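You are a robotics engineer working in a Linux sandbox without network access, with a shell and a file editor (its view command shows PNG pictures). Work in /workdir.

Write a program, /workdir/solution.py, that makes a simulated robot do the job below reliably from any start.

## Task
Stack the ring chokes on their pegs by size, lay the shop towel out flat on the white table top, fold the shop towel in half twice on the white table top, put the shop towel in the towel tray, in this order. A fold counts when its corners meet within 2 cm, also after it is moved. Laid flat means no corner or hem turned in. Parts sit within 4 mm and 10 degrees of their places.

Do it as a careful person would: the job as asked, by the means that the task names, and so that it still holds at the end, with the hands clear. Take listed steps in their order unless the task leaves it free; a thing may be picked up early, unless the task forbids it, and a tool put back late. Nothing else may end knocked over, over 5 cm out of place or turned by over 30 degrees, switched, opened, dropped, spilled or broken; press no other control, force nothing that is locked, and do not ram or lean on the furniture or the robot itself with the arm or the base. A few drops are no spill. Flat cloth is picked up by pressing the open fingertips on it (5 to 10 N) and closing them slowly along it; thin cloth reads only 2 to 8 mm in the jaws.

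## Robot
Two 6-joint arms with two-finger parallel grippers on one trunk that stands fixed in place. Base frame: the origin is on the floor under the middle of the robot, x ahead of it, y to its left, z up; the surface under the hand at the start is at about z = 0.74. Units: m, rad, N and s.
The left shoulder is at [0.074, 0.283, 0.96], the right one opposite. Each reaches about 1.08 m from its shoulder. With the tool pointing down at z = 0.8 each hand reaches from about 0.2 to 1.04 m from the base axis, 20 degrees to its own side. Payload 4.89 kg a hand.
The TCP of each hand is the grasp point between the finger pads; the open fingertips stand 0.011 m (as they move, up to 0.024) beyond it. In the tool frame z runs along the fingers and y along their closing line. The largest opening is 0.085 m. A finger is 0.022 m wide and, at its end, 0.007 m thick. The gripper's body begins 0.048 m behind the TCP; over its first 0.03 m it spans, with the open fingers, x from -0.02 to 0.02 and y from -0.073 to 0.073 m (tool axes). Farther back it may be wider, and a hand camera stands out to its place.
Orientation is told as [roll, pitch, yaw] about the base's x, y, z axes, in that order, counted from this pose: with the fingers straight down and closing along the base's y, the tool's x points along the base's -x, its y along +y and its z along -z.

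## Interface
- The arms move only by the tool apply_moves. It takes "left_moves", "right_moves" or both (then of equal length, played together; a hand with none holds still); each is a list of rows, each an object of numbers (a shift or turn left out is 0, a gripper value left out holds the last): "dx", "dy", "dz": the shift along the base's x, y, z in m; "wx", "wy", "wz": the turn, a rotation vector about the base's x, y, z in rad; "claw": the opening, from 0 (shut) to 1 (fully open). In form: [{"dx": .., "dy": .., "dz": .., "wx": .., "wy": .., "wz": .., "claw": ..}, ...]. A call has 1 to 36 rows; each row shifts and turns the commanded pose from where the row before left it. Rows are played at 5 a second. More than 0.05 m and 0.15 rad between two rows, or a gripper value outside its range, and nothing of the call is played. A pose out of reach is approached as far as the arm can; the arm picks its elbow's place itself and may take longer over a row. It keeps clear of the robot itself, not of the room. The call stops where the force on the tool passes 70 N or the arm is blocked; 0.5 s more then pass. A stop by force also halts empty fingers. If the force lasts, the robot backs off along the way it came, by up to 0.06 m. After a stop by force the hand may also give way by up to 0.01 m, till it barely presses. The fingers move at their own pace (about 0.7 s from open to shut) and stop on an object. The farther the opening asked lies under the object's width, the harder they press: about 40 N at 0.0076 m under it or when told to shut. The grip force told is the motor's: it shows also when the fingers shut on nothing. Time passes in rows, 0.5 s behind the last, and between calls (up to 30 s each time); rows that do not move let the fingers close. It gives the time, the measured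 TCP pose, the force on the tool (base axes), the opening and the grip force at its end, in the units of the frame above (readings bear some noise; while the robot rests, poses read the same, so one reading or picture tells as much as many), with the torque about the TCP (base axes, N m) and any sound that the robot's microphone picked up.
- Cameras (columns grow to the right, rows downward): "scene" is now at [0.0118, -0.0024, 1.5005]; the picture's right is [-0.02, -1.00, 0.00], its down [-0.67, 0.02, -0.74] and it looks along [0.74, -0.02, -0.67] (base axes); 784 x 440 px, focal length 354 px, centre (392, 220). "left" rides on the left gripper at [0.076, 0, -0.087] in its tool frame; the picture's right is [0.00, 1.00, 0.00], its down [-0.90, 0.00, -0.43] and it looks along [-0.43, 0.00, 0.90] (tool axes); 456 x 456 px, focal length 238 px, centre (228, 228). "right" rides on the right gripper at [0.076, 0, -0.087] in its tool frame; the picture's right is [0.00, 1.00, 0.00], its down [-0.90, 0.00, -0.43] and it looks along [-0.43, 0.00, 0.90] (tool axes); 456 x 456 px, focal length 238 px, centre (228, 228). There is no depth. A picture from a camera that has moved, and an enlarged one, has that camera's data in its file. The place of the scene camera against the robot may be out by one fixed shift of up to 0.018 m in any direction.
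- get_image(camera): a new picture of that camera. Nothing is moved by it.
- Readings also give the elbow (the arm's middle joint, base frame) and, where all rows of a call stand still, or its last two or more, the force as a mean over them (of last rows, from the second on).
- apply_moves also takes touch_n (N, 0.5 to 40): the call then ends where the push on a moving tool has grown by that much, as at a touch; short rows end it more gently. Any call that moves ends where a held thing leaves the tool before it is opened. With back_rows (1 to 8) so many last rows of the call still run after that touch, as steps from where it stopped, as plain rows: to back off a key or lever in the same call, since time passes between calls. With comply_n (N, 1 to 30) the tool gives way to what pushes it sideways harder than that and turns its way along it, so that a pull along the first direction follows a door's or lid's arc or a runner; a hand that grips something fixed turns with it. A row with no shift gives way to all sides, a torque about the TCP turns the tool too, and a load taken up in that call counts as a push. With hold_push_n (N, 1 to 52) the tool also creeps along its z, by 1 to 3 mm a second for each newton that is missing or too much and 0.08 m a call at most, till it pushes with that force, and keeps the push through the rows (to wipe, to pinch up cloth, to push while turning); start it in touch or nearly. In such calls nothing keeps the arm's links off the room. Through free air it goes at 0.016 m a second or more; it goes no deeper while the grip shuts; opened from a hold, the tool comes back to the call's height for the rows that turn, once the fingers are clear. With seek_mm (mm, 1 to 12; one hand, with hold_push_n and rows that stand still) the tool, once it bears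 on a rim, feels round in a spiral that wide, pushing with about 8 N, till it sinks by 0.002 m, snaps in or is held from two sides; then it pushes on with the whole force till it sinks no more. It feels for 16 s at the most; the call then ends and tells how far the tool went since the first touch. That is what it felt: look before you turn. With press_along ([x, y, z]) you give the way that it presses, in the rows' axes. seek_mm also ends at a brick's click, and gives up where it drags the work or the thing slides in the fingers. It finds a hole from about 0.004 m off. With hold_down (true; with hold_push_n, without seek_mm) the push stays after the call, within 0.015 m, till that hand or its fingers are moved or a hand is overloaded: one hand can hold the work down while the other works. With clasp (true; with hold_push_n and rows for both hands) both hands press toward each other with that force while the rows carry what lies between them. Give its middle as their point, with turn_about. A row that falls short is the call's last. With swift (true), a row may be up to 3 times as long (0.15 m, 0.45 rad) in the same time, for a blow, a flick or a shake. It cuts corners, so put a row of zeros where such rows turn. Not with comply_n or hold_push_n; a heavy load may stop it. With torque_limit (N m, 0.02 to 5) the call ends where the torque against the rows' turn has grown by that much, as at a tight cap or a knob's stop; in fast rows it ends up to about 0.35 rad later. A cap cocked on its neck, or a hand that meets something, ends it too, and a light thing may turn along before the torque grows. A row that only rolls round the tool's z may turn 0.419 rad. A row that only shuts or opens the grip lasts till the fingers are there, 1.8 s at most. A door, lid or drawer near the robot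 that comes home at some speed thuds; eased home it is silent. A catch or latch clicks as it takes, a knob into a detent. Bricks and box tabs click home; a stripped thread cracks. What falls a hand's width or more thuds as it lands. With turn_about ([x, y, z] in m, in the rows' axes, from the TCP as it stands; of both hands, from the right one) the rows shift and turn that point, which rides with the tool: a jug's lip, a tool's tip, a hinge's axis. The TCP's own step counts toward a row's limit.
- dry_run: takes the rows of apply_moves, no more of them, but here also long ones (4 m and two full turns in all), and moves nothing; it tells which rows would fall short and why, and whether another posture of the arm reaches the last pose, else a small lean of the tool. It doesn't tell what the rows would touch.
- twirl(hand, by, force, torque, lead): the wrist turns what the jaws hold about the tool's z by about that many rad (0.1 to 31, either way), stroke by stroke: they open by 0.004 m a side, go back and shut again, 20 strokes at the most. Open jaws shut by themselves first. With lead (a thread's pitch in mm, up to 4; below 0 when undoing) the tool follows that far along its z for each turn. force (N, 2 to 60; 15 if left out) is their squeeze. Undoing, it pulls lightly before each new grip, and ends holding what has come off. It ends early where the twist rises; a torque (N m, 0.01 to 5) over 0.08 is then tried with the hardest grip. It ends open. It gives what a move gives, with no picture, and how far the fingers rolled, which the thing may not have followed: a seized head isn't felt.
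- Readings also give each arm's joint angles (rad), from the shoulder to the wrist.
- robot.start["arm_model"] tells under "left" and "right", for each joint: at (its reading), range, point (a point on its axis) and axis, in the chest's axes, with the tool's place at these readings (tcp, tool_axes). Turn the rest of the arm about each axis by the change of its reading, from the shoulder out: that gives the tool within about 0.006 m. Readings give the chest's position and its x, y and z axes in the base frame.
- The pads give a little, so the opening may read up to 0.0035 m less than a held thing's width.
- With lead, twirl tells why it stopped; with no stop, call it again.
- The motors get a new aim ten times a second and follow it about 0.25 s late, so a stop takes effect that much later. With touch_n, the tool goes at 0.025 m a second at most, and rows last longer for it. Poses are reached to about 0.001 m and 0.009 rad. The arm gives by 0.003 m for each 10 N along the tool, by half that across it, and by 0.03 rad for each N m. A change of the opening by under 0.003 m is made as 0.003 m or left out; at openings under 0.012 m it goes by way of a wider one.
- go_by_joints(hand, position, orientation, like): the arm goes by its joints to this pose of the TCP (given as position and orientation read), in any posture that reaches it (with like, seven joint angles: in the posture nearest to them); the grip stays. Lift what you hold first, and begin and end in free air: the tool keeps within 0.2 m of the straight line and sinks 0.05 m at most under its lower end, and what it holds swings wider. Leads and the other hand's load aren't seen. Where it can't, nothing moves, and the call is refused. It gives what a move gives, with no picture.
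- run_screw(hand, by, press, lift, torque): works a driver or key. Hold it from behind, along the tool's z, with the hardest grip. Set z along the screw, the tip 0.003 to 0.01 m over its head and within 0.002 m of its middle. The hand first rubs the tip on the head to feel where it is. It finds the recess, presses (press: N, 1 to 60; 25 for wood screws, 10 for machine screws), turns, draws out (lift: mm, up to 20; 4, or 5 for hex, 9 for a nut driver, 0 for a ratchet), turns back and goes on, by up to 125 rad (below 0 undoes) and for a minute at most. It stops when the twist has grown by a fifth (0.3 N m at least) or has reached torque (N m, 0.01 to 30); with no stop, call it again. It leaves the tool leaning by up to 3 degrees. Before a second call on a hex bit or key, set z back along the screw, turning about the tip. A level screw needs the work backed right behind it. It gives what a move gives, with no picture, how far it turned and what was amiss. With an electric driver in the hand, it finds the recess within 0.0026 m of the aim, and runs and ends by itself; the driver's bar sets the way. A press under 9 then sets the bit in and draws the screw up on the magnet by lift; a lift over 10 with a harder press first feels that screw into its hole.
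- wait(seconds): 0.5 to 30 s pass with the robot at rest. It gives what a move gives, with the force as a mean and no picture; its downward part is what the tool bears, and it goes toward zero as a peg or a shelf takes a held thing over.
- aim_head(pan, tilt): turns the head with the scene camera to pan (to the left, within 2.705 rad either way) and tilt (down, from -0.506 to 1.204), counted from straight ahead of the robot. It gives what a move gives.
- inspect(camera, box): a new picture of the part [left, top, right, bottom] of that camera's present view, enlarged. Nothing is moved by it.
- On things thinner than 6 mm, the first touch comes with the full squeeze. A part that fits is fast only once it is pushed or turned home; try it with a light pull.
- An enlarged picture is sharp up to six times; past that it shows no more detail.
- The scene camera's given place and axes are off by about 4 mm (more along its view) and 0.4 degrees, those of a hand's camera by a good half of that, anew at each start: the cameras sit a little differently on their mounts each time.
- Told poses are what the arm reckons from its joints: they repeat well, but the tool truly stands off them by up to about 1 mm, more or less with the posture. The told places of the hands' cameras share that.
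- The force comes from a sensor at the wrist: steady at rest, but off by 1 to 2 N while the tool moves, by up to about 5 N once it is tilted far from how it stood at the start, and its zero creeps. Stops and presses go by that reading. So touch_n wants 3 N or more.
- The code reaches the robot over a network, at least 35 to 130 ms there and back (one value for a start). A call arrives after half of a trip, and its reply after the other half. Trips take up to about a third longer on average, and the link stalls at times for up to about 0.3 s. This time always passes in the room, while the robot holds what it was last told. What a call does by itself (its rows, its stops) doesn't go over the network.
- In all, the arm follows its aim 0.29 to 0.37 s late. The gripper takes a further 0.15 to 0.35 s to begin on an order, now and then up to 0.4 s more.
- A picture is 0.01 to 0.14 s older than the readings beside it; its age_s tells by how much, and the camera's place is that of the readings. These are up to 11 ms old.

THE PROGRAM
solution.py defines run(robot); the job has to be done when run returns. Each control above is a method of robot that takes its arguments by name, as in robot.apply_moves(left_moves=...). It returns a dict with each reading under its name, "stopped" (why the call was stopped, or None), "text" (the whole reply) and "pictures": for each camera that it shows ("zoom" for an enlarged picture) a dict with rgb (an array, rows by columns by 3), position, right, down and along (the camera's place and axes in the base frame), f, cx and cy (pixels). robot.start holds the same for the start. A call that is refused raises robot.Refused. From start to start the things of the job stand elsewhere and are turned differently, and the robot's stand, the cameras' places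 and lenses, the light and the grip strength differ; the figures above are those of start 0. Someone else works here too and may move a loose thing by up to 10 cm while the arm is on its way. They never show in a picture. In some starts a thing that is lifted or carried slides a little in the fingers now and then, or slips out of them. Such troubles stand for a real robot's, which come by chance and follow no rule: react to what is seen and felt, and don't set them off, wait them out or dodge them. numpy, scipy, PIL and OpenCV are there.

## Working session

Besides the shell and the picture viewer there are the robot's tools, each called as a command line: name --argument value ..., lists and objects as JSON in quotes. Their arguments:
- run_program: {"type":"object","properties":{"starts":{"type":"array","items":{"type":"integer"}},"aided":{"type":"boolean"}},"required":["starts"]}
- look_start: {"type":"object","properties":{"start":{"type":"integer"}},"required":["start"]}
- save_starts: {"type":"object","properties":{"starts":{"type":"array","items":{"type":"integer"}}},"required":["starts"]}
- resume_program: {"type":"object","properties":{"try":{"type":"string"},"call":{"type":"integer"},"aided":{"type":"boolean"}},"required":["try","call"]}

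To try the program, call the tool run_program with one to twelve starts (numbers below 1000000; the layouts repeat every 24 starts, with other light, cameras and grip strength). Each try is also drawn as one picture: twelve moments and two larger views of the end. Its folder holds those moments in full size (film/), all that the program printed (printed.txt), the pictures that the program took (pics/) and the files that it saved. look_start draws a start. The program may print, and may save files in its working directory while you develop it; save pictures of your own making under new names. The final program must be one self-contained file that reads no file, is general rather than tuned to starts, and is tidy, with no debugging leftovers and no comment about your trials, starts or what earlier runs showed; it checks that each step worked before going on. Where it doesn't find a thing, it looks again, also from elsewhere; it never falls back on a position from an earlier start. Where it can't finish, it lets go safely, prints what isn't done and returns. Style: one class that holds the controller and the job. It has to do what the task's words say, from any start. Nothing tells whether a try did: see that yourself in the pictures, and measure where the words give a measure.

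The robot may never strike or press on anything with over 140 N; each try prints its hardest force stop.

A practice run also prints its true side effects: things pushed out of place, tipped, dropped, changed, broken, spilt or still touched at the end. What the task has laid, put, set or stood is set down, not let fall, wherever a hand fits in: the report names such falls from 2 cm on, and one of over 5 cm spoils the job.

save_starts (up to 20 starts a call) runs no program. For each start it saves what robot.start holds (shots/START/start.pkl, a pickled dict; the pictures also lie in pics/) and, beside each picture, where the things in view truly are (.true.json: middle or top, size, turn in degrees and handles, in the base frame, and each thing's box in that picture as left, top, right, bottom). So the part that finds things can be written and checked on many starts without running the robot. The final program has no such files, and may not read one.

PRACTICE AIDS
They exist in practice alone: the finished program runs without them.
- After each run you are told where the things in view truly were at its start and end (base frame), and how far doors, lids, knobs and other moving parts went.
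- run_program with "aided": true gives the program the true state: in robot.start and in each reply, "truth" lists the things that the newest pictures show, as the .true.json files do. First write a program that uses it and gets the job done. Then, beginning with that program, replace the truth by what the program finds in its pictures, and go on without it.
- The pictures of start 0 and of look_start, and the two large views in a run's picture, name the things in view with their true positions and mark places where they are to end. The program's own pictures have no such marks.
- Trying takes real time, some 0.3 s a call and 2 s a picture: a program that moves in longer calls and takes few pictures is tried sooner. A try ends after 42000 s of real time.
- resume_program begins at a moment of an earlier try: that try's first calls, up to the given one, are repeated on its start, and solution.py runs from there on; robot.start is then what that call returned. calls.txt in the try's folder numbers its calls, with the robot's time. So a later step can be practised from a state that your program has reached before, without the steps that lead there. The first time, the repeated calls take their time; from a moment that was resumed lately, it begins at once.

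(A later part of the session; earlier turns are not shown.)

View /workdir/dev/v.png

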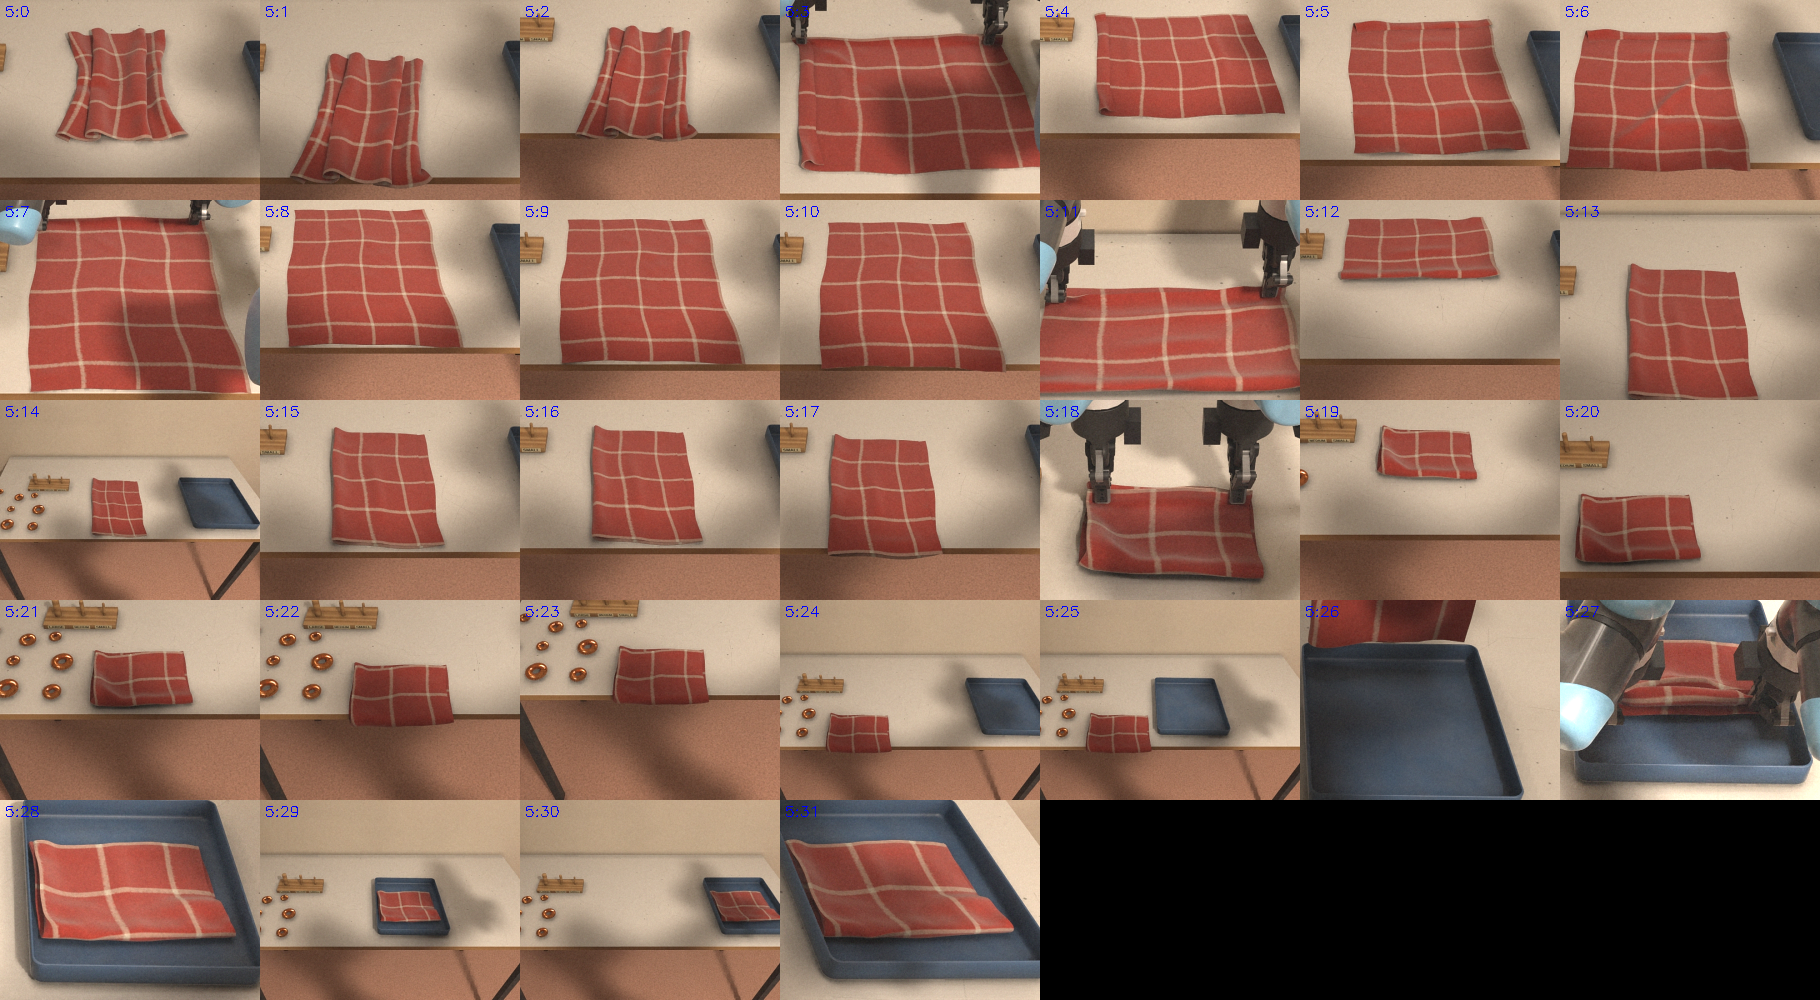

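```bash
cd /workdir
for s in 0 2 3 6 7 8 1 4 9 15 17; do echo "== $s"; awk '/^FLAT/{f=1} f' runs/018_start$s/log.txt | grep -vE "^  (press)" | sed -E 's/maxgap [0-9]+//; s/ lean[0-9.]+//g' | cut -c1-175 | awk '/^F2/{exit} {print}'; done
```

```text
== 0
FLAT t224 n101  open 1.0  [[586,-272,741],[1045,-259,748],[1048,94,741],[589,79,745]]
  ends [ 590.   60.  585. -250.] open 1.0 true-seen [[-2,-1,4],[0,-2,0],[-4,2,7],[1,4,0]]
  slid t234 n106 l:w0.0 [609,60,742] r:w0.0 [610,-251,741] None
  ends [ 575.   56.  572. -249.] open 1.0 true-seen [[-3,1,4],[1,-4,-3],[-4,3,7],[1,3,0]]
  take t249 n113 l:w1.9 [592,55,748] r:w1.9 [593,-249,748] open 1.0  [[576,-273,738],[1035,-253,748],[1032,100,741],[573,77,745]]
  plan [ 455.  465.  997.   73. 1007. -235.  576.   76.  575. -269. 1039. -256. 1031.   97.    1.]
  over t254 n115 l:w1.9 [997,73,754] r:w1.9 [1007,-236,751] open 0.53  [[1004,-259,764],[1035,-254,748],[1039,98,741],[995,93,761]]
F1 t263 n119  open 0.53  [[1026,-259,744],[1035,-254,747],[1039,98,741],[1017,92,743]] top 0.761
  slid t279 n123 l:w0.0 [929,-10,743] r:w0.0 [633,-163,743] None
T1 t285 n128  open 0.52  [[601,-191,744],[607,-201,748],[960,-206,741],[953,-182,743]] top 0.76
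  ends [ 601.    5.  597. -177.] open 0.52 true-seen [[-4,-217,3],[2,-3,7],[5,0,0],[-28,-210,2]]
  slid t295 n133 l:w0.0 [608,50,742] r:w0.0 [609,-133,742] None
  ends [ 579.   57.  561. -126.] open 0.53 true-seen [[-14,-220,-8],[3,3,-8],[5,0,0],[-35,-211,2]]
  slid t309 n140 l:w0.0 [609,57,742] r:w0.0 [608,-128,742] None
  ends [ 576.   58.  557. -123.] open 0.53 true-seen [[-8,-218,-11],[4,3,-11],[5,0,0],[-36,-211,2]]
  slid t323 n147 l:w0.0 [608,58,742] r:w0.0 [608,-124,742] None
  ends [ 571.   65.  555. -115.] open 0.52 true-seen [[-6,-221,-19],[11,-1,-19],[5,0,0],[-36,-210,2]]
  slid t337 n154 l:w0.0 [607,64,742] r:w0.0 [608,-115,742] None
ERR the shop towel could not be slid to the table's edge
end 341.7 2036.8274929523468 156
== 2
FLAT t257 n114  open 1.0  [[590,-269,741],[1050,-257,745],[1050,96,741],[591,82,746]]
  ends [ 590.   60.  591. -242.] open 1.0 true-seen [[0,2,5],[-3,-7,0],[-1,-5,4],[4,1,0]]
  slid t267 n119 l:w0.0 [612,61,741] r:w0.0 [612,-242,741] None
  ends [ 583.   61.  578. -241.] open 1.0 true-seen [[-6,0,4],[-1,-8,-2],[-1,-5,4],[4,0,0]]
  slid t280 n126 l:w0.0 [613,60,741] r:w0.0 [612,-241,741] None
  ends [ 577.   60.  572. -240.] open 1.0 true-seen [[-5,1,4],[1,-9,-5],[0,-5,4],[4,1,0]]
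  take t296 n133 l:w2.0 [594,60,747] r:w2.0 [593,-240,749] open 1.0  [[575,-268,736],[1036,-258,745],[1034,97,741],[574,80,745]]
  plan [ 451.  461.  995.   72. 1004. -231.  579.   79.  574. -259. 1036. -253. 1030.   96.   -1.]
  over t302 n135 l:w2.0 [994,72,753] r:w1.6 [1003,-231,750] open 0.53  [[1007,-260,763],[1034,-258,746],[1038,95,741],[994,84,758]]
F1 t310 n139  open 0.53  [[1025,-259,744],[1034,-258,745],[1038,95,741],[1007,87,743]] top 0.759
  slid t326 n143 l:w0.0 [926,-6,743] r:w0.0 [637,-163,743] None
T1 t332 n148  open 0.54  [[600,-194,744],[603,-203,745],[957,-201,741],[949,-171,743]] top 0.759
  ends [ 598.    2.  598. -178.] open 0.54 true-seen [[-3,-216,3],[-2,-5,4],[5,-5,0],[-24,-209,2]]
  slid t343 n153 l:w0.0 [612,49,741] r:w0.0 [611,-129,742] None
  ends [ 582.   57.  567. -125.] open 0.53 true-seen [[-15,-221,-4],[2,1,-4],[5,-5,0],[-35,-208,2]]
  slid t357 n160 l:w0.0 [612,58,742] r:w0.0 [611,-125,742] None
  ends [ 577.   59.  563. -123.] open 0.53 true-seen [[-10,-222,-6],[1,-1,-6],[5,-5,0],[-34,-208,2]]
  slid t371 n167 l:w0.0 [611,58,742] r:w0.0 [611,-123,742] None
  ends [ 577.   60.  561. -121.] open 0.53 true-seen [[-10,-221,-8],[3,0,-8],[6,-5,0],[-34,-207,2]]
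  slid t386 n174 l:w0.0 [612,60,741] r:w0.0 [610,-121,742] None
ERR the shop towel could not be slid to the table's edge
end 390.9 2299.320748567581 176
== 3
FLAT t225 n104  open 1.0  [[589,-277,741],[1049,-254,743],[1043,99,741],[586,74,746]]
  ends [ 587.   54.  583. -257.] open 1.0 true-seen [[-2,0,5],[3,0,0],[5,3,2],[3,4,0]]
  slid t234 n109 l:w0.0 [607,54,742] r:w0.0 [607,-258,742] None
  ends [ 570.   52.  571. -256.] open 1.0 true-seen [[-2,0,5],[4,-2,-2],[5,4,2],[2,5,0]]
  take t249 n116 l:w2.1 [593,52,748] r:w1.5 [594,-256,748] open 1.0  [[578,-277,739],[1039,-251,743],[1030,103,741],[571,73,746]]
  plan [ 456.  460.  998.   74. 1004. -238.  573.   73.  574. -275. 1034. -255. 1028.   98.    4.]
  over t254 n118 l:w2.1 [998,74,754] r:w1.5 [1003,-237,751] open 0.51  [[1001,-258,761],[1029,-251,744],[1042,102,741],[990,90,776]]
F1 t263 n122  open 0.52  [[1050,-247,742],[1029,-250,741],[1055,101,741],[1051,105,742]] top 0.759
  slid t279 n126 l:w0.0 [931,-11,743] r:w0.0 [631,-173,744] None
T1 t285 n131  open 0.52  [[607,-217,742],[604,-197,741],[957,-208,741],[960,-204,742]] top 0.758
  ends [ 598.   -6.  597. -196.] open 0.52 true-seen [[1,-211,0],[7,0,1],[3,-1,0],[-7,-219,1]]
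  slid t295 n136 l:w0.0 [607,50,742] r:w0.0 [606,-141,742] None
  ends [ 579.   56.  563. -134.] open 0.51 true-seen [[-15,-211,-11],[7,-4,-4],[7,3,0],[-20,-219,1]]
  slid t309 n143 l:w0.0 [607,56,742] r:w0.0 [606,-135,743] None
  ends [ 572.   59.  558. -130.] open 0.51 true-seen [[-5,-209,-18],[13,-6,-11],[2,-2,0],[-17,-219,1]]
  slid t323 n150 l:w0.0 [607,59,742] r:w0.0 [605,-130,742] None
  ends [ 570.   62.  557. -128.] open 0.51 true-seen [[-2,-208,-22],[14,-5,-15],[2,-2,0],[-17,-219,1]]
  slid t336 n157 l:w0.0 [607,61,742] r:w0.0 [606,-128,742] None
ERR the shop towel could not be slid to the table's edge
end 341.0 2055.7674272060394 159
== 6
FLAT t234 n107  open 1.0  [[609,-296,741],[1065,-263,744],[1051,88,741],[592,55,745]]
  ends [ 596.   35.  606. -268.] open 1.0 true-seen [[0,0,4],[0,-8,0],[2,-6,3],[4,-1,0]]
  slid t243 n112 l:w0.0 [612,49,741] r:w0.0 [611,-254,741] None
  ends [ 577.   46.  575. -252.] open 1.0 true-seen [[4,5,4],[-2,-9,-2],[1,-7,3],[3,-1,0]]
  take t258 n119 l:w2.0 [593,46,748] r:w1.6 [593,-253,749] open 1.0  [[578,-282,739],[1037,-265,744],[1033,87,741],[573,70,745]]
  plan [ 461.  456. 1004.   64.  999. -238.  569.   65.  580. -273. 1036. -258. 1030.   88.   -1.]
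  over t263 n121 l:w2.0 [1003,65,754] r:w1.6 [998,-238,750] open 0.52  [[1004,-266,759],[1031,-265,744],[1047,84,741],[996,85,771]]
F1 t272 n125  open 0.53  [[1016,-267,743],[1031,-265,744],[1047,84,741],[1023,86,742]] top 0.763
  slid t288 n129 l:w0.0 [926,-7,742] r:w0.0 [635,-159,743] None
T1 t293 n134  open 0.53  [[597,-187,743],[600,-203,744],[952,-208,741],[950,-181,742]] top 0.76
  ends [ 598.    8.  594. -176.] open 0.53 true-seen [[-7,-215,2],[0,-7,3],[6,-6,0],[-20,-215,1]]
  slid t303 n139 l:w0.0 [611,50,742] r:w0.0 [611,-134,742] None
  ends [ 590.   55.  566. -127.] open 0.53 true-seen [[-21,-220,-5],[2,2,-5],[6,-6,0],[-28,-214,1]]
  slid t316 n146 l:w0.0 [612,56,742] r:w0.0 [610,-127,742] None
  ends [ 571.   56.  561. -124.] open 0.53 true-seen [[-7,-220,-10],[4,-1,-10],[6,-5,0],[-21,-214,2]]
  slid t330 n153 l:w0.0 [610,55,742] r:w0.0 [610,-125,742] None
  ends [ 573.   56.  562. -125.] open 0.53 true-seen [[-7,-219,-11],[2,2,-11],[6,-5,0],[-21,-215,2]]
  slid t343 n160 l:w0.0 [611,56,742] r:w0.0 [610,-126,742] None
ERR the shop towel could not be slid to the table's edge
end 347.8 1957.8144233226776 162
== 7
FLAT t222 n99  open 1.0  [[588,-276,741],[1049,-257,745],[1046,95,741],[587,75,745]]
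  ends [ 588.   56.  586. -259.] open 1.0 true-seen [[-3,-1,4],[0,3,0],[-7,5,4],[-3,2,0]]
  slid t231 n104 l:w0.0 [609,56,742] r:w0.0 [609,-259,741] None
  ends [ 575.   54.  571. -255.] open 1.0 true-seen [[-2,0,4],[2,1,-2],[-7,6,4],[-2,3,0]]
  take t246 n111 l:w2.2 [593,53,748] r:w1.4 [594,-256,748] open 1.0  [[576,-275,739],[1037,-257,745],[1034,97,741],[574,75,745]]
  plan [ 461.  470. 1003.   70. 1014. -243.  576.   75.  574. -276. 1044. -263. 1036.   94.    1.]
  over t252 n113 l:w2.2 [1003,69,754] r:w1.4 [1014,-243,751] open 0.52  [[1011,-262,765],[1037,-257,746],[1040,95,741],[1000,88,760]]
F1 t260 n117  open 0.52  [[1033,-262,744],[1038,-257,745],[1040,95,741],[1023,88,743]] top 0.758
  slid t277 n121 l:w0.0 [934,-12,743] r:w0.0 [635,-167,744] None
T1 t282 n126  open 0.53  [[607,-197,746],[614,-204,746],[966,-206,741],[958,-189,743]] top 0.757
  ends [ 605.   -0.  604. -186.] open 0.53 true-seen [[-2,-217,5],[1,2,5],[1,4,0],[-33,-210,2]]
  slid t292 n131 l:w0.0 [609,50,742] r:w0.0 [609,-135,742] None
  ends [ 577.   58.  564. -125.] open 0.53 true-seen [[-8,-224,-5],[5,-1,-5],[2,3,0],[-39,-210,2]]
  slid t306 n138 l:w0.0 [610,59,742] r:w0.0 [608,-125,742] None
  ends [ 574.   59.  563. -120.] open 0.52 true-seen [[-7,-222,-4],[6,-3,-4],[1,3,0],[-38,-211,2]]
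  slid t320 n145 l:w0.0 [609,59,742] r:w0.0 [608,-120,742] None
  ends [ 574.   61.  563. -119.] open 0.52 true-seen [[-9,-222,-5],[6,-1,-5],[2,4,0],[-39,-211,2]]
  slid t334 n152 l:w0.0 [610,61,742] r:w0.0 [607,-120,742] None
ERR the shop towel could not be slid to the table's edge
end 339.2 1987.0526053905487 154
== 8
FLAT t235 n109  open 1.0  [[591,-275,741],[1048,-258,750],[1051,93,741],[591,75,744]]
  ends [ 590.   54.  592. -250.] open 1.0 true-seen [[0,2,3],[-3,-5,0],[-9,-4,9],[2,-1,0]]
  slid t244 n114 l:w0.0 [612,54,741] r:w0.0 [612,-249,742] None
  ends [ 584.   55.  577. -247.] open 1.0 true-seen [[-6,0,4],[-5,-6,-3],[-9,-3,9],[3,-2,0]]
  slid t257 n121 l:w0.0 [612,54,741] r:w0.0 [613,-248,742] None
  ends [ 581.   54.  576. -248.] open 1.0 true-seen [[-11,0,11],[-2,-7,-4],[-8,-3,9],[1,0,0]]
  slid t270 n128 l:w0.0 [613,53,741] r:w0.0 [612,-248,742] None
  ends [ 579.   53.  576. -249.] open 1.0 true-seen [[-10,-1,11],[-1,-7,-4],[-9,-4,9],[1,-1,0]]
  take t284 n135 l:w2.1 [596,54,748] r:w1.6 [597,-249,748] open 1.0  [[576,-276,737],[1032,-255,750],[1030,97,741],[572,72,752]]
  plan [ 448.  464.  994.   75. 1010. -231.  582.   73.  577. -269. 1041. -251. 1029.   98.   -2.]
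  over t290 n137 l:w2.1 [993,75,754] r:w1.6 [1009,-231,751] open 0.52  [[1015,-256,760],[1026,-254,750],[1044,94,741],[985,89,776]]
F1 t299 n141  open 0.52  [[1027,-257,749],[1027,-255,748],[1044,94,741],[1028,91,743]] top 0.759
  slid t315 n145 l:w0.0 [924,-5,743] r:w0.0 [638,-163,744] None
T1 t320 n150  open 0.52  [[603,-197,750],[605,-197,749],[957,-199,741],[953,-181,743]] top 0.758
  ends [ 597.   -2.  599. -174.] open 0.52 true-seen [[3,-216,9],[-4,-3,8],[4,-5,0],[-23,-214,2]]
  slid t330 n155 l:w0.0 [612,50,742] r:w0.0 [612,-123,743] None
  ends [ 581.   58.  570. -122.] open 0.52 true-seen [[-11,-224,-2],[0,-4,-2],[4,-5,0],[-36,-214,2]]
  slid t343 n162 l:w0.0 [613,58,742] r:w0.0 [611,-122,742] None
  ends [ 575.   56.  567. -121.] open 0.52 true-seen [[-4,-220,-3],[4,-3,-3],[3,-5,0],[-36,-213,2]]
  slid t357 n169 l:w0.0 [612,56,742] r:w0.0 [611,-121,743] None
  ends [ 577.   59.  568. -120.] open 0.52 true-seen [[-8,-221,-3],[0,-5,-2],[3,-5,0],[-36,-214,2]]
  slid t371 n176 l:w0.0 [612,59,742] r:w0.0 [611,-121,743] None
ERR the shop towel could not be slid to the table's edge
end 375.8 2143.959379673004 178
== 1
FLAT t217 n102  open 1.0  [[632,-311,741],[1088,-275,745],[1075,74,741],[617,40,745]]
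  ends [ 620.   20.  628. -288.] open 1.0 true-seen [[-3,0,4],[0,-3,0],[-2,-1,4],[0,0,0]]
  slid t227 n107 l:w0.0 [611,50,742] r:w0.0 [612,-260,742] None
  ends [ 578.   47.  578. -259.] open 1.0 true-seen [[-5,1,4],[-2,-4,-1],[-1,-1,3],[0,1,0]]
  take t242 n114 l:w2.1 [594,47,748] r:w2.1 [594,-259,748] open 1.0  [[579,-283,740],[1040,-260,744],[1033,92,741],[574,68,745]]
  plan [ 455.  461.  998.   68. 1004. -242.  579.   67.  581. -279. 1041. -259. 1033.   91.   -1.]
  over t247 n116 l:w2.1 [998,69,754] r:w2.1 [1004,-241,751] open 0.53  [[1002,-265,758],[1036,-262,743],[1045,90,741],[995,88,760]]
F1 t256 n120  open 0.53  [[1021,-263,753],[1036,-261,744],[1045,90,741],[1018,87,743]] top 0.763
  slid t271 n124 l:w0.0 [932,-7,743] r:w0.0 [640,-174,744] None
T1 t276 n129  open 0.53  [[606,-198,752],[609,-213,743],[962,-217,741],[958,-186,743]] top 0.759
  ends [ 602.   -5.  603. -190.] open 0.53 true-seen [[-2,-214,11],[0,-3,2],[4,-2,0],[-8,-212,2]]
  slid t286 n134 l:w0.0 [611,50,742] r:w0.0 [610,-136,743] None
  ends [ 583.   57.  569. -127.] open 0.54 true-seen [[-17,-218,0],[-1,6,0],[4,-2,0],[-17,-212,2]]
  slid t300 n141 l:w0.0 [611,58,742] r:w0.0 [611,-129,743] None
  ends [ 576.   54.  569. -126.] open 0.53 true-seen [[-5,-214,-5],[-3,6,-5],[4,-2,0],[-14,-212,2]]
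  take t315 n148 l:w2.7 [593,54,748] r:w2.7 [593,-126,748] open 0.53  [[570,-140,736],[577,-151,734],[920,-169,741],[917,-137,743]]
  plan [ 344.  344.  888.   41.  887. -143.  575.   74.  573. -146.  916. -167.  931.   75.   -1.]
  over t319 n150 l:w3.2 [887,41,754] r:w3.6 [887,-143,755] open 0.27  [[888,-152,778],[887,-164,773],[923,-164,741],[919,-134,743]]
== 4
FLAT t212 n99  open 1.0  [[603,-287,741],[1060,-258,742],[1051,95,741],[591,64,744]]
  ends [ 594.   42.  604. -266.] open 1.0 true-seen [[-1,2,3],[-5,-1,0],[-3,-4,1],[0,-1,0]]
  slid t221 n104 l:w0.0 [613,49,742] r:w0.0 [613,-259,741] None
  ends [ 580.   48.  577. -258.] open 1.0 true-seen [[-5,2,3],[-3,-1,-3],[-2,-3,0],[0,0,0]]
  take t236 n111 l:w1.9 [594,48,747] r:w1.9 [593,-258,748] open 1.0  [[576,-279,738],[1036,-265,741],[1037,89,741],[576,70,744]]
  plan [ 457.  460. 1000.   66. 1003. -243.  581.   68.  579. -278. 1038. -262. 1037.   89.   -2.]
  over t241 n113 l:w1.9 [1000,66,755] r:w1.9 [1002,-244,751] open 0.53  [[1001,-265,763],[1032,-266,741],[1049,85,741],[998,86,760]]
F1 t250 n117  open 0.53  [[1021,-267,743],[1032,-266,741],[1049,85,741],[1021,85,743]] top 0.762
  slid t265 n121 l:w0.0 [934,-7,743] r:w0.0 [637,-171,743] None
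T1 t270 n126  open 0.54  [[604,-195,743],[606,-206,741],[958,-218,741],[957,-186,743]] top 0.759
  ends [ 605.    0.  603. -184.] open 0.54 true-seen [[-7,-215,2],[-1,-2,0],[-1,-3,0],[-11,-213,2]]
  slid t280 n131 l:w0.0 [613,50,742] r:w0.0 [613,-134,742] None
  ends [ 586.   57.  572. -130.] open 0.53 true-seen [[-14,-220,2],[3,-2,-6],[1,-2,0],[-17,-212,2]]
  slid t293 n138 l:w0.0 [613,58,742] r:w0.0 [612,-129,742] None
  ends [ 577.   57.  571. -127.] open 0.53 true-seen [[-5,-218,-1],[3,-3,-8],[1,-3,0],[-14,-213,2]]
  take t308 n145 l:w2.9 [593,57,748] r:w2.6 [593,-127,748] open 0.53  [[572,-141,740],[576,-150,733],[920,-166,741],[919,-134,743]]
  plan [ 346.  346.  890.   48.  889. -140.  577.   77.  573. -147.  919. -163.  933.   79.   -2.]
  over t312 n147 l:w2.9 [889,48,754] r:w2.6 [890,-140,754] open 0.28  [[890,-150,774],[889,-158,772],[925,-164,741],[924,-131,743]]
== 9
FLAT t227 n102  open 1.0  [[589,-274,741],[1046,-260,747],[1052,91,741],[592,76,745]]
  ends [ 590.   54.  591. -252.] open 1.0 true-seen [[1,2,4],[-3,-2,0],[-6,0,6],[2,0,0]]
  slid t236 n107 l:w0.0 [611,53,741] r:w0.0 [611,-252,741] None
  ends [ 582.   56.  573. -248.] open 1.0 true-seen [[-4,-1,5],[0,-5,-6],[-6,-1,6],[2,0,0]]
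  slid t249 n114 l:w0.0 [612,55,741] r:w0.0 [611,-248,741] None
  ends [ 578.   55.  574. -250.] open 1.0 true-seen [[-4,0,5],[0,-4,-5],[-6,-1,6],[1,0,0]]
  take t264 n121 l:w2.0 [596,55,749] r:w2.0 [596,-250,748] open 1.0  [[575,-274,736],[1031,-259,747],[1034,92,741],[575,75,746]]
  plan [ 454.  462. 1000.   70. 1008. -239.  579.   75.  575. -270. 1037. -258. 1033.   92.   -1.]
  over t270 n123 l:w2.0 [1000,70,754] r:w2.0 [1009,-240,751] open 0.53  [[1007,-263,763],[1031,-259,747],[1041,91,741],[998,87,758]]
F1 t279 n127  open 0.53  [[1028,-263,746],[1031,-259,747],[1041,91,741],[1019,86,743]] top 0.759
  slid t295 n131 l:w0.0 [931,-12,743] r:w0.0 [637,-160,743] None
T1 t301 n136  open 0.52  [[604,-191,747],[609,-194,748],[960,-205,741],[955,-181,743]] top 0.758
  ends [ 604.    5.  602. -171.] open 0.52 true-seen [[-5,-216,6],[0,-3,7],[4,-3,0],[-27,-211,2]]
  slid t311 n141 l:w0.0 [611,50,742] r:w0.0 [611,-127,742] None
  ends [ 579.   57.  572. -125.] open 0.53 true-seen [[-8,-225,1],[-2,-3,1],[3,-2,0],[-30,-213,2]]
  take t326 n148 l:w2.3 [597,56,748] r:w2.9 [597,-125,748] open 0.53  [[574,-148,742],[578,-149,743],[926,-166,741],[921,-142,743]]
  plan [ 347.  347.  894.   44.  893. -141.  582.   77.  576. -145.  923. -164.  951.   71.   -1.]
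  over t331 n150 l:w2.9 [893,43,754] r:w2.9 [893,-141,753] open 0.27  [[894,-161,773],[893,-164,771],[935,-163,741],[929,-139,743]]
== 15
FLAT t242 n112  open 1.0  [[587,-223,741],[1046,-206,746],[1045,148,741],[586,128,745]]
  ends [ 588.  109.  585. -204.] open 1.0 true-seen [[-3,-1,4],[0,1,0],[-7,2,5],[-4,2,0]]
  slid t251 n117 l:w0.0 [609,108,742] r:w0.0 [608,-204,741] None
  ends [ 574.  106.  571. -201.] open 1.0 true-seen [[-2,0,4],[3,-1,-3],[-7,2,5],[-3,0,0]]
  take t266 n124 l:w1.6 [593,107,748] r:w1.6 [593,-201,748] open 1.0  [[577,-222,738],[1036,-205,746],[1033,150,741],[573,127,745]]
  plan [ 462.  468. 1004.  127. 1011. -188.  575.  127.  574. -221. 1043. -207. 1036.  150.    2.]
  over t272 n126 l:w1.6 [1003,127,753] r:w1.6 [1011,-188,753] open 0.52  [[1008,-208,765],[1034,-205,747],[1038,149,741],[999,145,766]]
F1 t280 n130  open 0.52  [[1033,-207,745],[1035,-205,745],[1038,149,741],[1022,146,743]] top 0.758
  slid t296 n134 l:w0.0 [925,45,742] r:w0.0 [634,-121,744] None
T1 t302 n139  open 0.53  [[604,-155,746],[608,-157,746],[963,-148,741],[958,-132,743]] top 0.758
  ends [ 594.   41.  599. -136.] open 0.53 true-seen [[5,-216,5],[0,0,5],[3,2,0],[-21,-214,2]]
  slid t311 n144 l:w0.0 [609,58,742] r:w0.0 [608,-119,742] None
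  ends [ 578.   65.  572. -119.] open 0.53 true-seen [[-8,-223,1],[1,-1,1],[3,2,0],[-27,-213,2]]
  slid t325 n151 l:w0.0 [608,64,742] r:w0.0 [608,-119,742] None
  ends [ 572.   63.  573. -120.] open 0.52 true-seen [[-1,-223,0],[1,-1,0],[3,1,0],[-25,-214,2]]
  take t341 n158 l:w2.9 [594,63,748] r:w2.4 [592,-120,748] open 0.52  [[577,-140,741],[581,-142,742],[934,-141,741],[929,-124,743]]
  plan [ 355.  355.  899.   66.  897. -125.  578.   83.  576. -139.  931. -142.  954.   90.    2.]
  over t346 n160 l:w2.4 [899,65,754] r:w2.4 [898,-125,754] open 0.26  [[898,-142,772],[897,-144,769],[934,-141,741],[930,-124,743]]
== 17
FLAT t234 n107  open 1.0  [[590,-218,741],[1049,-204,746],[1049,149,741],[589,134,745]]
  ends [ 590.  114.  592. -196.] open 1.0 true-seen [[-2,0,4],[-4,-2,0],[-6,-2,5],[1,-2,0]]
  slid t244 n112 l:w0.0 [612,114,742] r:w0.0 [613,-196,741] None
  ends [ 581.  113.  574. -193.] open 1.0 true-seen [[-7,1,5],[-2,-4,-4],[-6,-2,5],[0,0,0]]
  slid t257 n119 l:w0.0 [612,113,742] r:w0.0 [611,-195,741] None
  ends [ 579.  113.  575. -193.] open 1.0 true-seen [[-6,0,6],[-2,-4,-4],[-6,-2,6],[0,0,0]]
  take t272 n126 l:w2.0 [593,113,748] r:w2.0 [594,-193,748] open 1.0  [[577,-218,737],[1034,-204,747],[1033,151,741],[573,133,747]]
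  plan [ 454.  461.  996.  130. 1005. -183.  579.  133.  579. -214. 1040. -202. 1033.  151.   -1.]
  over t277 n128 l:w2.0 [996,130,751] r:w2.0 [1004,-182,752] open 0.54  [[1002,-207,760],[1033,-204,747],[1038,150,741],[993,148,763]]
F1 t286 n132  open 0.54  [[1025,-204,745],[1033,-204,746],[1038,150,741],[1014,149,743]] top 0.76
  slid t302 n136 l:w0.0 [930,43,744] r:w0.0 [638,-117,744] None
T1 t308 n141  open 0.54  [[607,-145,745],[608,-153,747],[962,-151,741],[960,-124,743]] top 0.758
  ends [ 601.   50.  603. -132.] open 0.54 true-seen [[1,-216,4],[-3,-2,6],[2,-3,0],[-16,-215,2]]
  slid t317 n146 l:w0.0 [613,61,742] r:w0.0 [612,-121,742] None
  ends [ 582.   69.  574. -117.] open 0.53 true-seen [[-6,-222,2],[-1,-3,0],[1,-2,0],[-19,-215,2]]
  slid t331 n153 l:w0.0 [612,69,743] r:w0.0 [612,-117,743] None
  ends [ 576.   68.  574. -116.] open 0.53 true-seen [[1,-220,2],[-2,3,2],[2,-3,0],[-16,-216,2]]
  take t347 n160 l:w2.8 [594,67,748] r:w2.8 [593,-117,748] open 0.53  [[579,-133,743],[579,-140,741],[932,-140,741],[931,-113,743]]
  plan [ 349.  349.  893.   72.  893. -119.  578.   87.  581. -136.  930. -137.  947.  103.   -1.]
  over t352 n162 l:w2.8 [892,72,754] r:w2.8 [892,-118,754] open 0.28  [[892,-132,769],[891,-138,768],[931,-137,741],[930,-110,743]]
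```

```bash
cd /workdir && ls dev && wc -l dev/p_*.py && cat dev/mk.sh
```

```text
base.py
cat.py
col.py
e1.py
e2.py
e3.py
e4.py
ik.py
kin.py
m0.png
m1.png
m_all.py
m_rings.py
mk.sh
mock.py
mont.py
off.py
old_towel_pinch.py
old_towel_q1.py
old_towel_q2.py
p_core.py
p_dev.py
p_head.py
p_rings.py
p_towel.py
sc.py
seq.py
sum1.py
t1.py
t10.py
t11.py
t12.py
t13.py
t14.py
t2.py
t3.py
t4.py
t5.py
t6.py
t7.py
t8.py
t9.py
tv.py
v.png
v2.png
x1.py
x2.py
x3.py
x4.py
x5.py
x6.py
x7.py
x_base.py
x_base2.py
x_quick.py
  237 dev/p_core.py
   48 dev/p_dev.py
  206 dev/p_head.py
  392 dev/p_rings.py
  373 dev/p_towel.py
 1256 total
#!/bin/bash
# mk.sh main.py : dev build with logging
cd /workdir/dev; cat p_head.py p_core.py p_rings.py $(ls p_towel.py p_main.py 2>/dev/null) p_dev.py "$@" > ../solution.py; python3 -m py_compile ../solution.py
```

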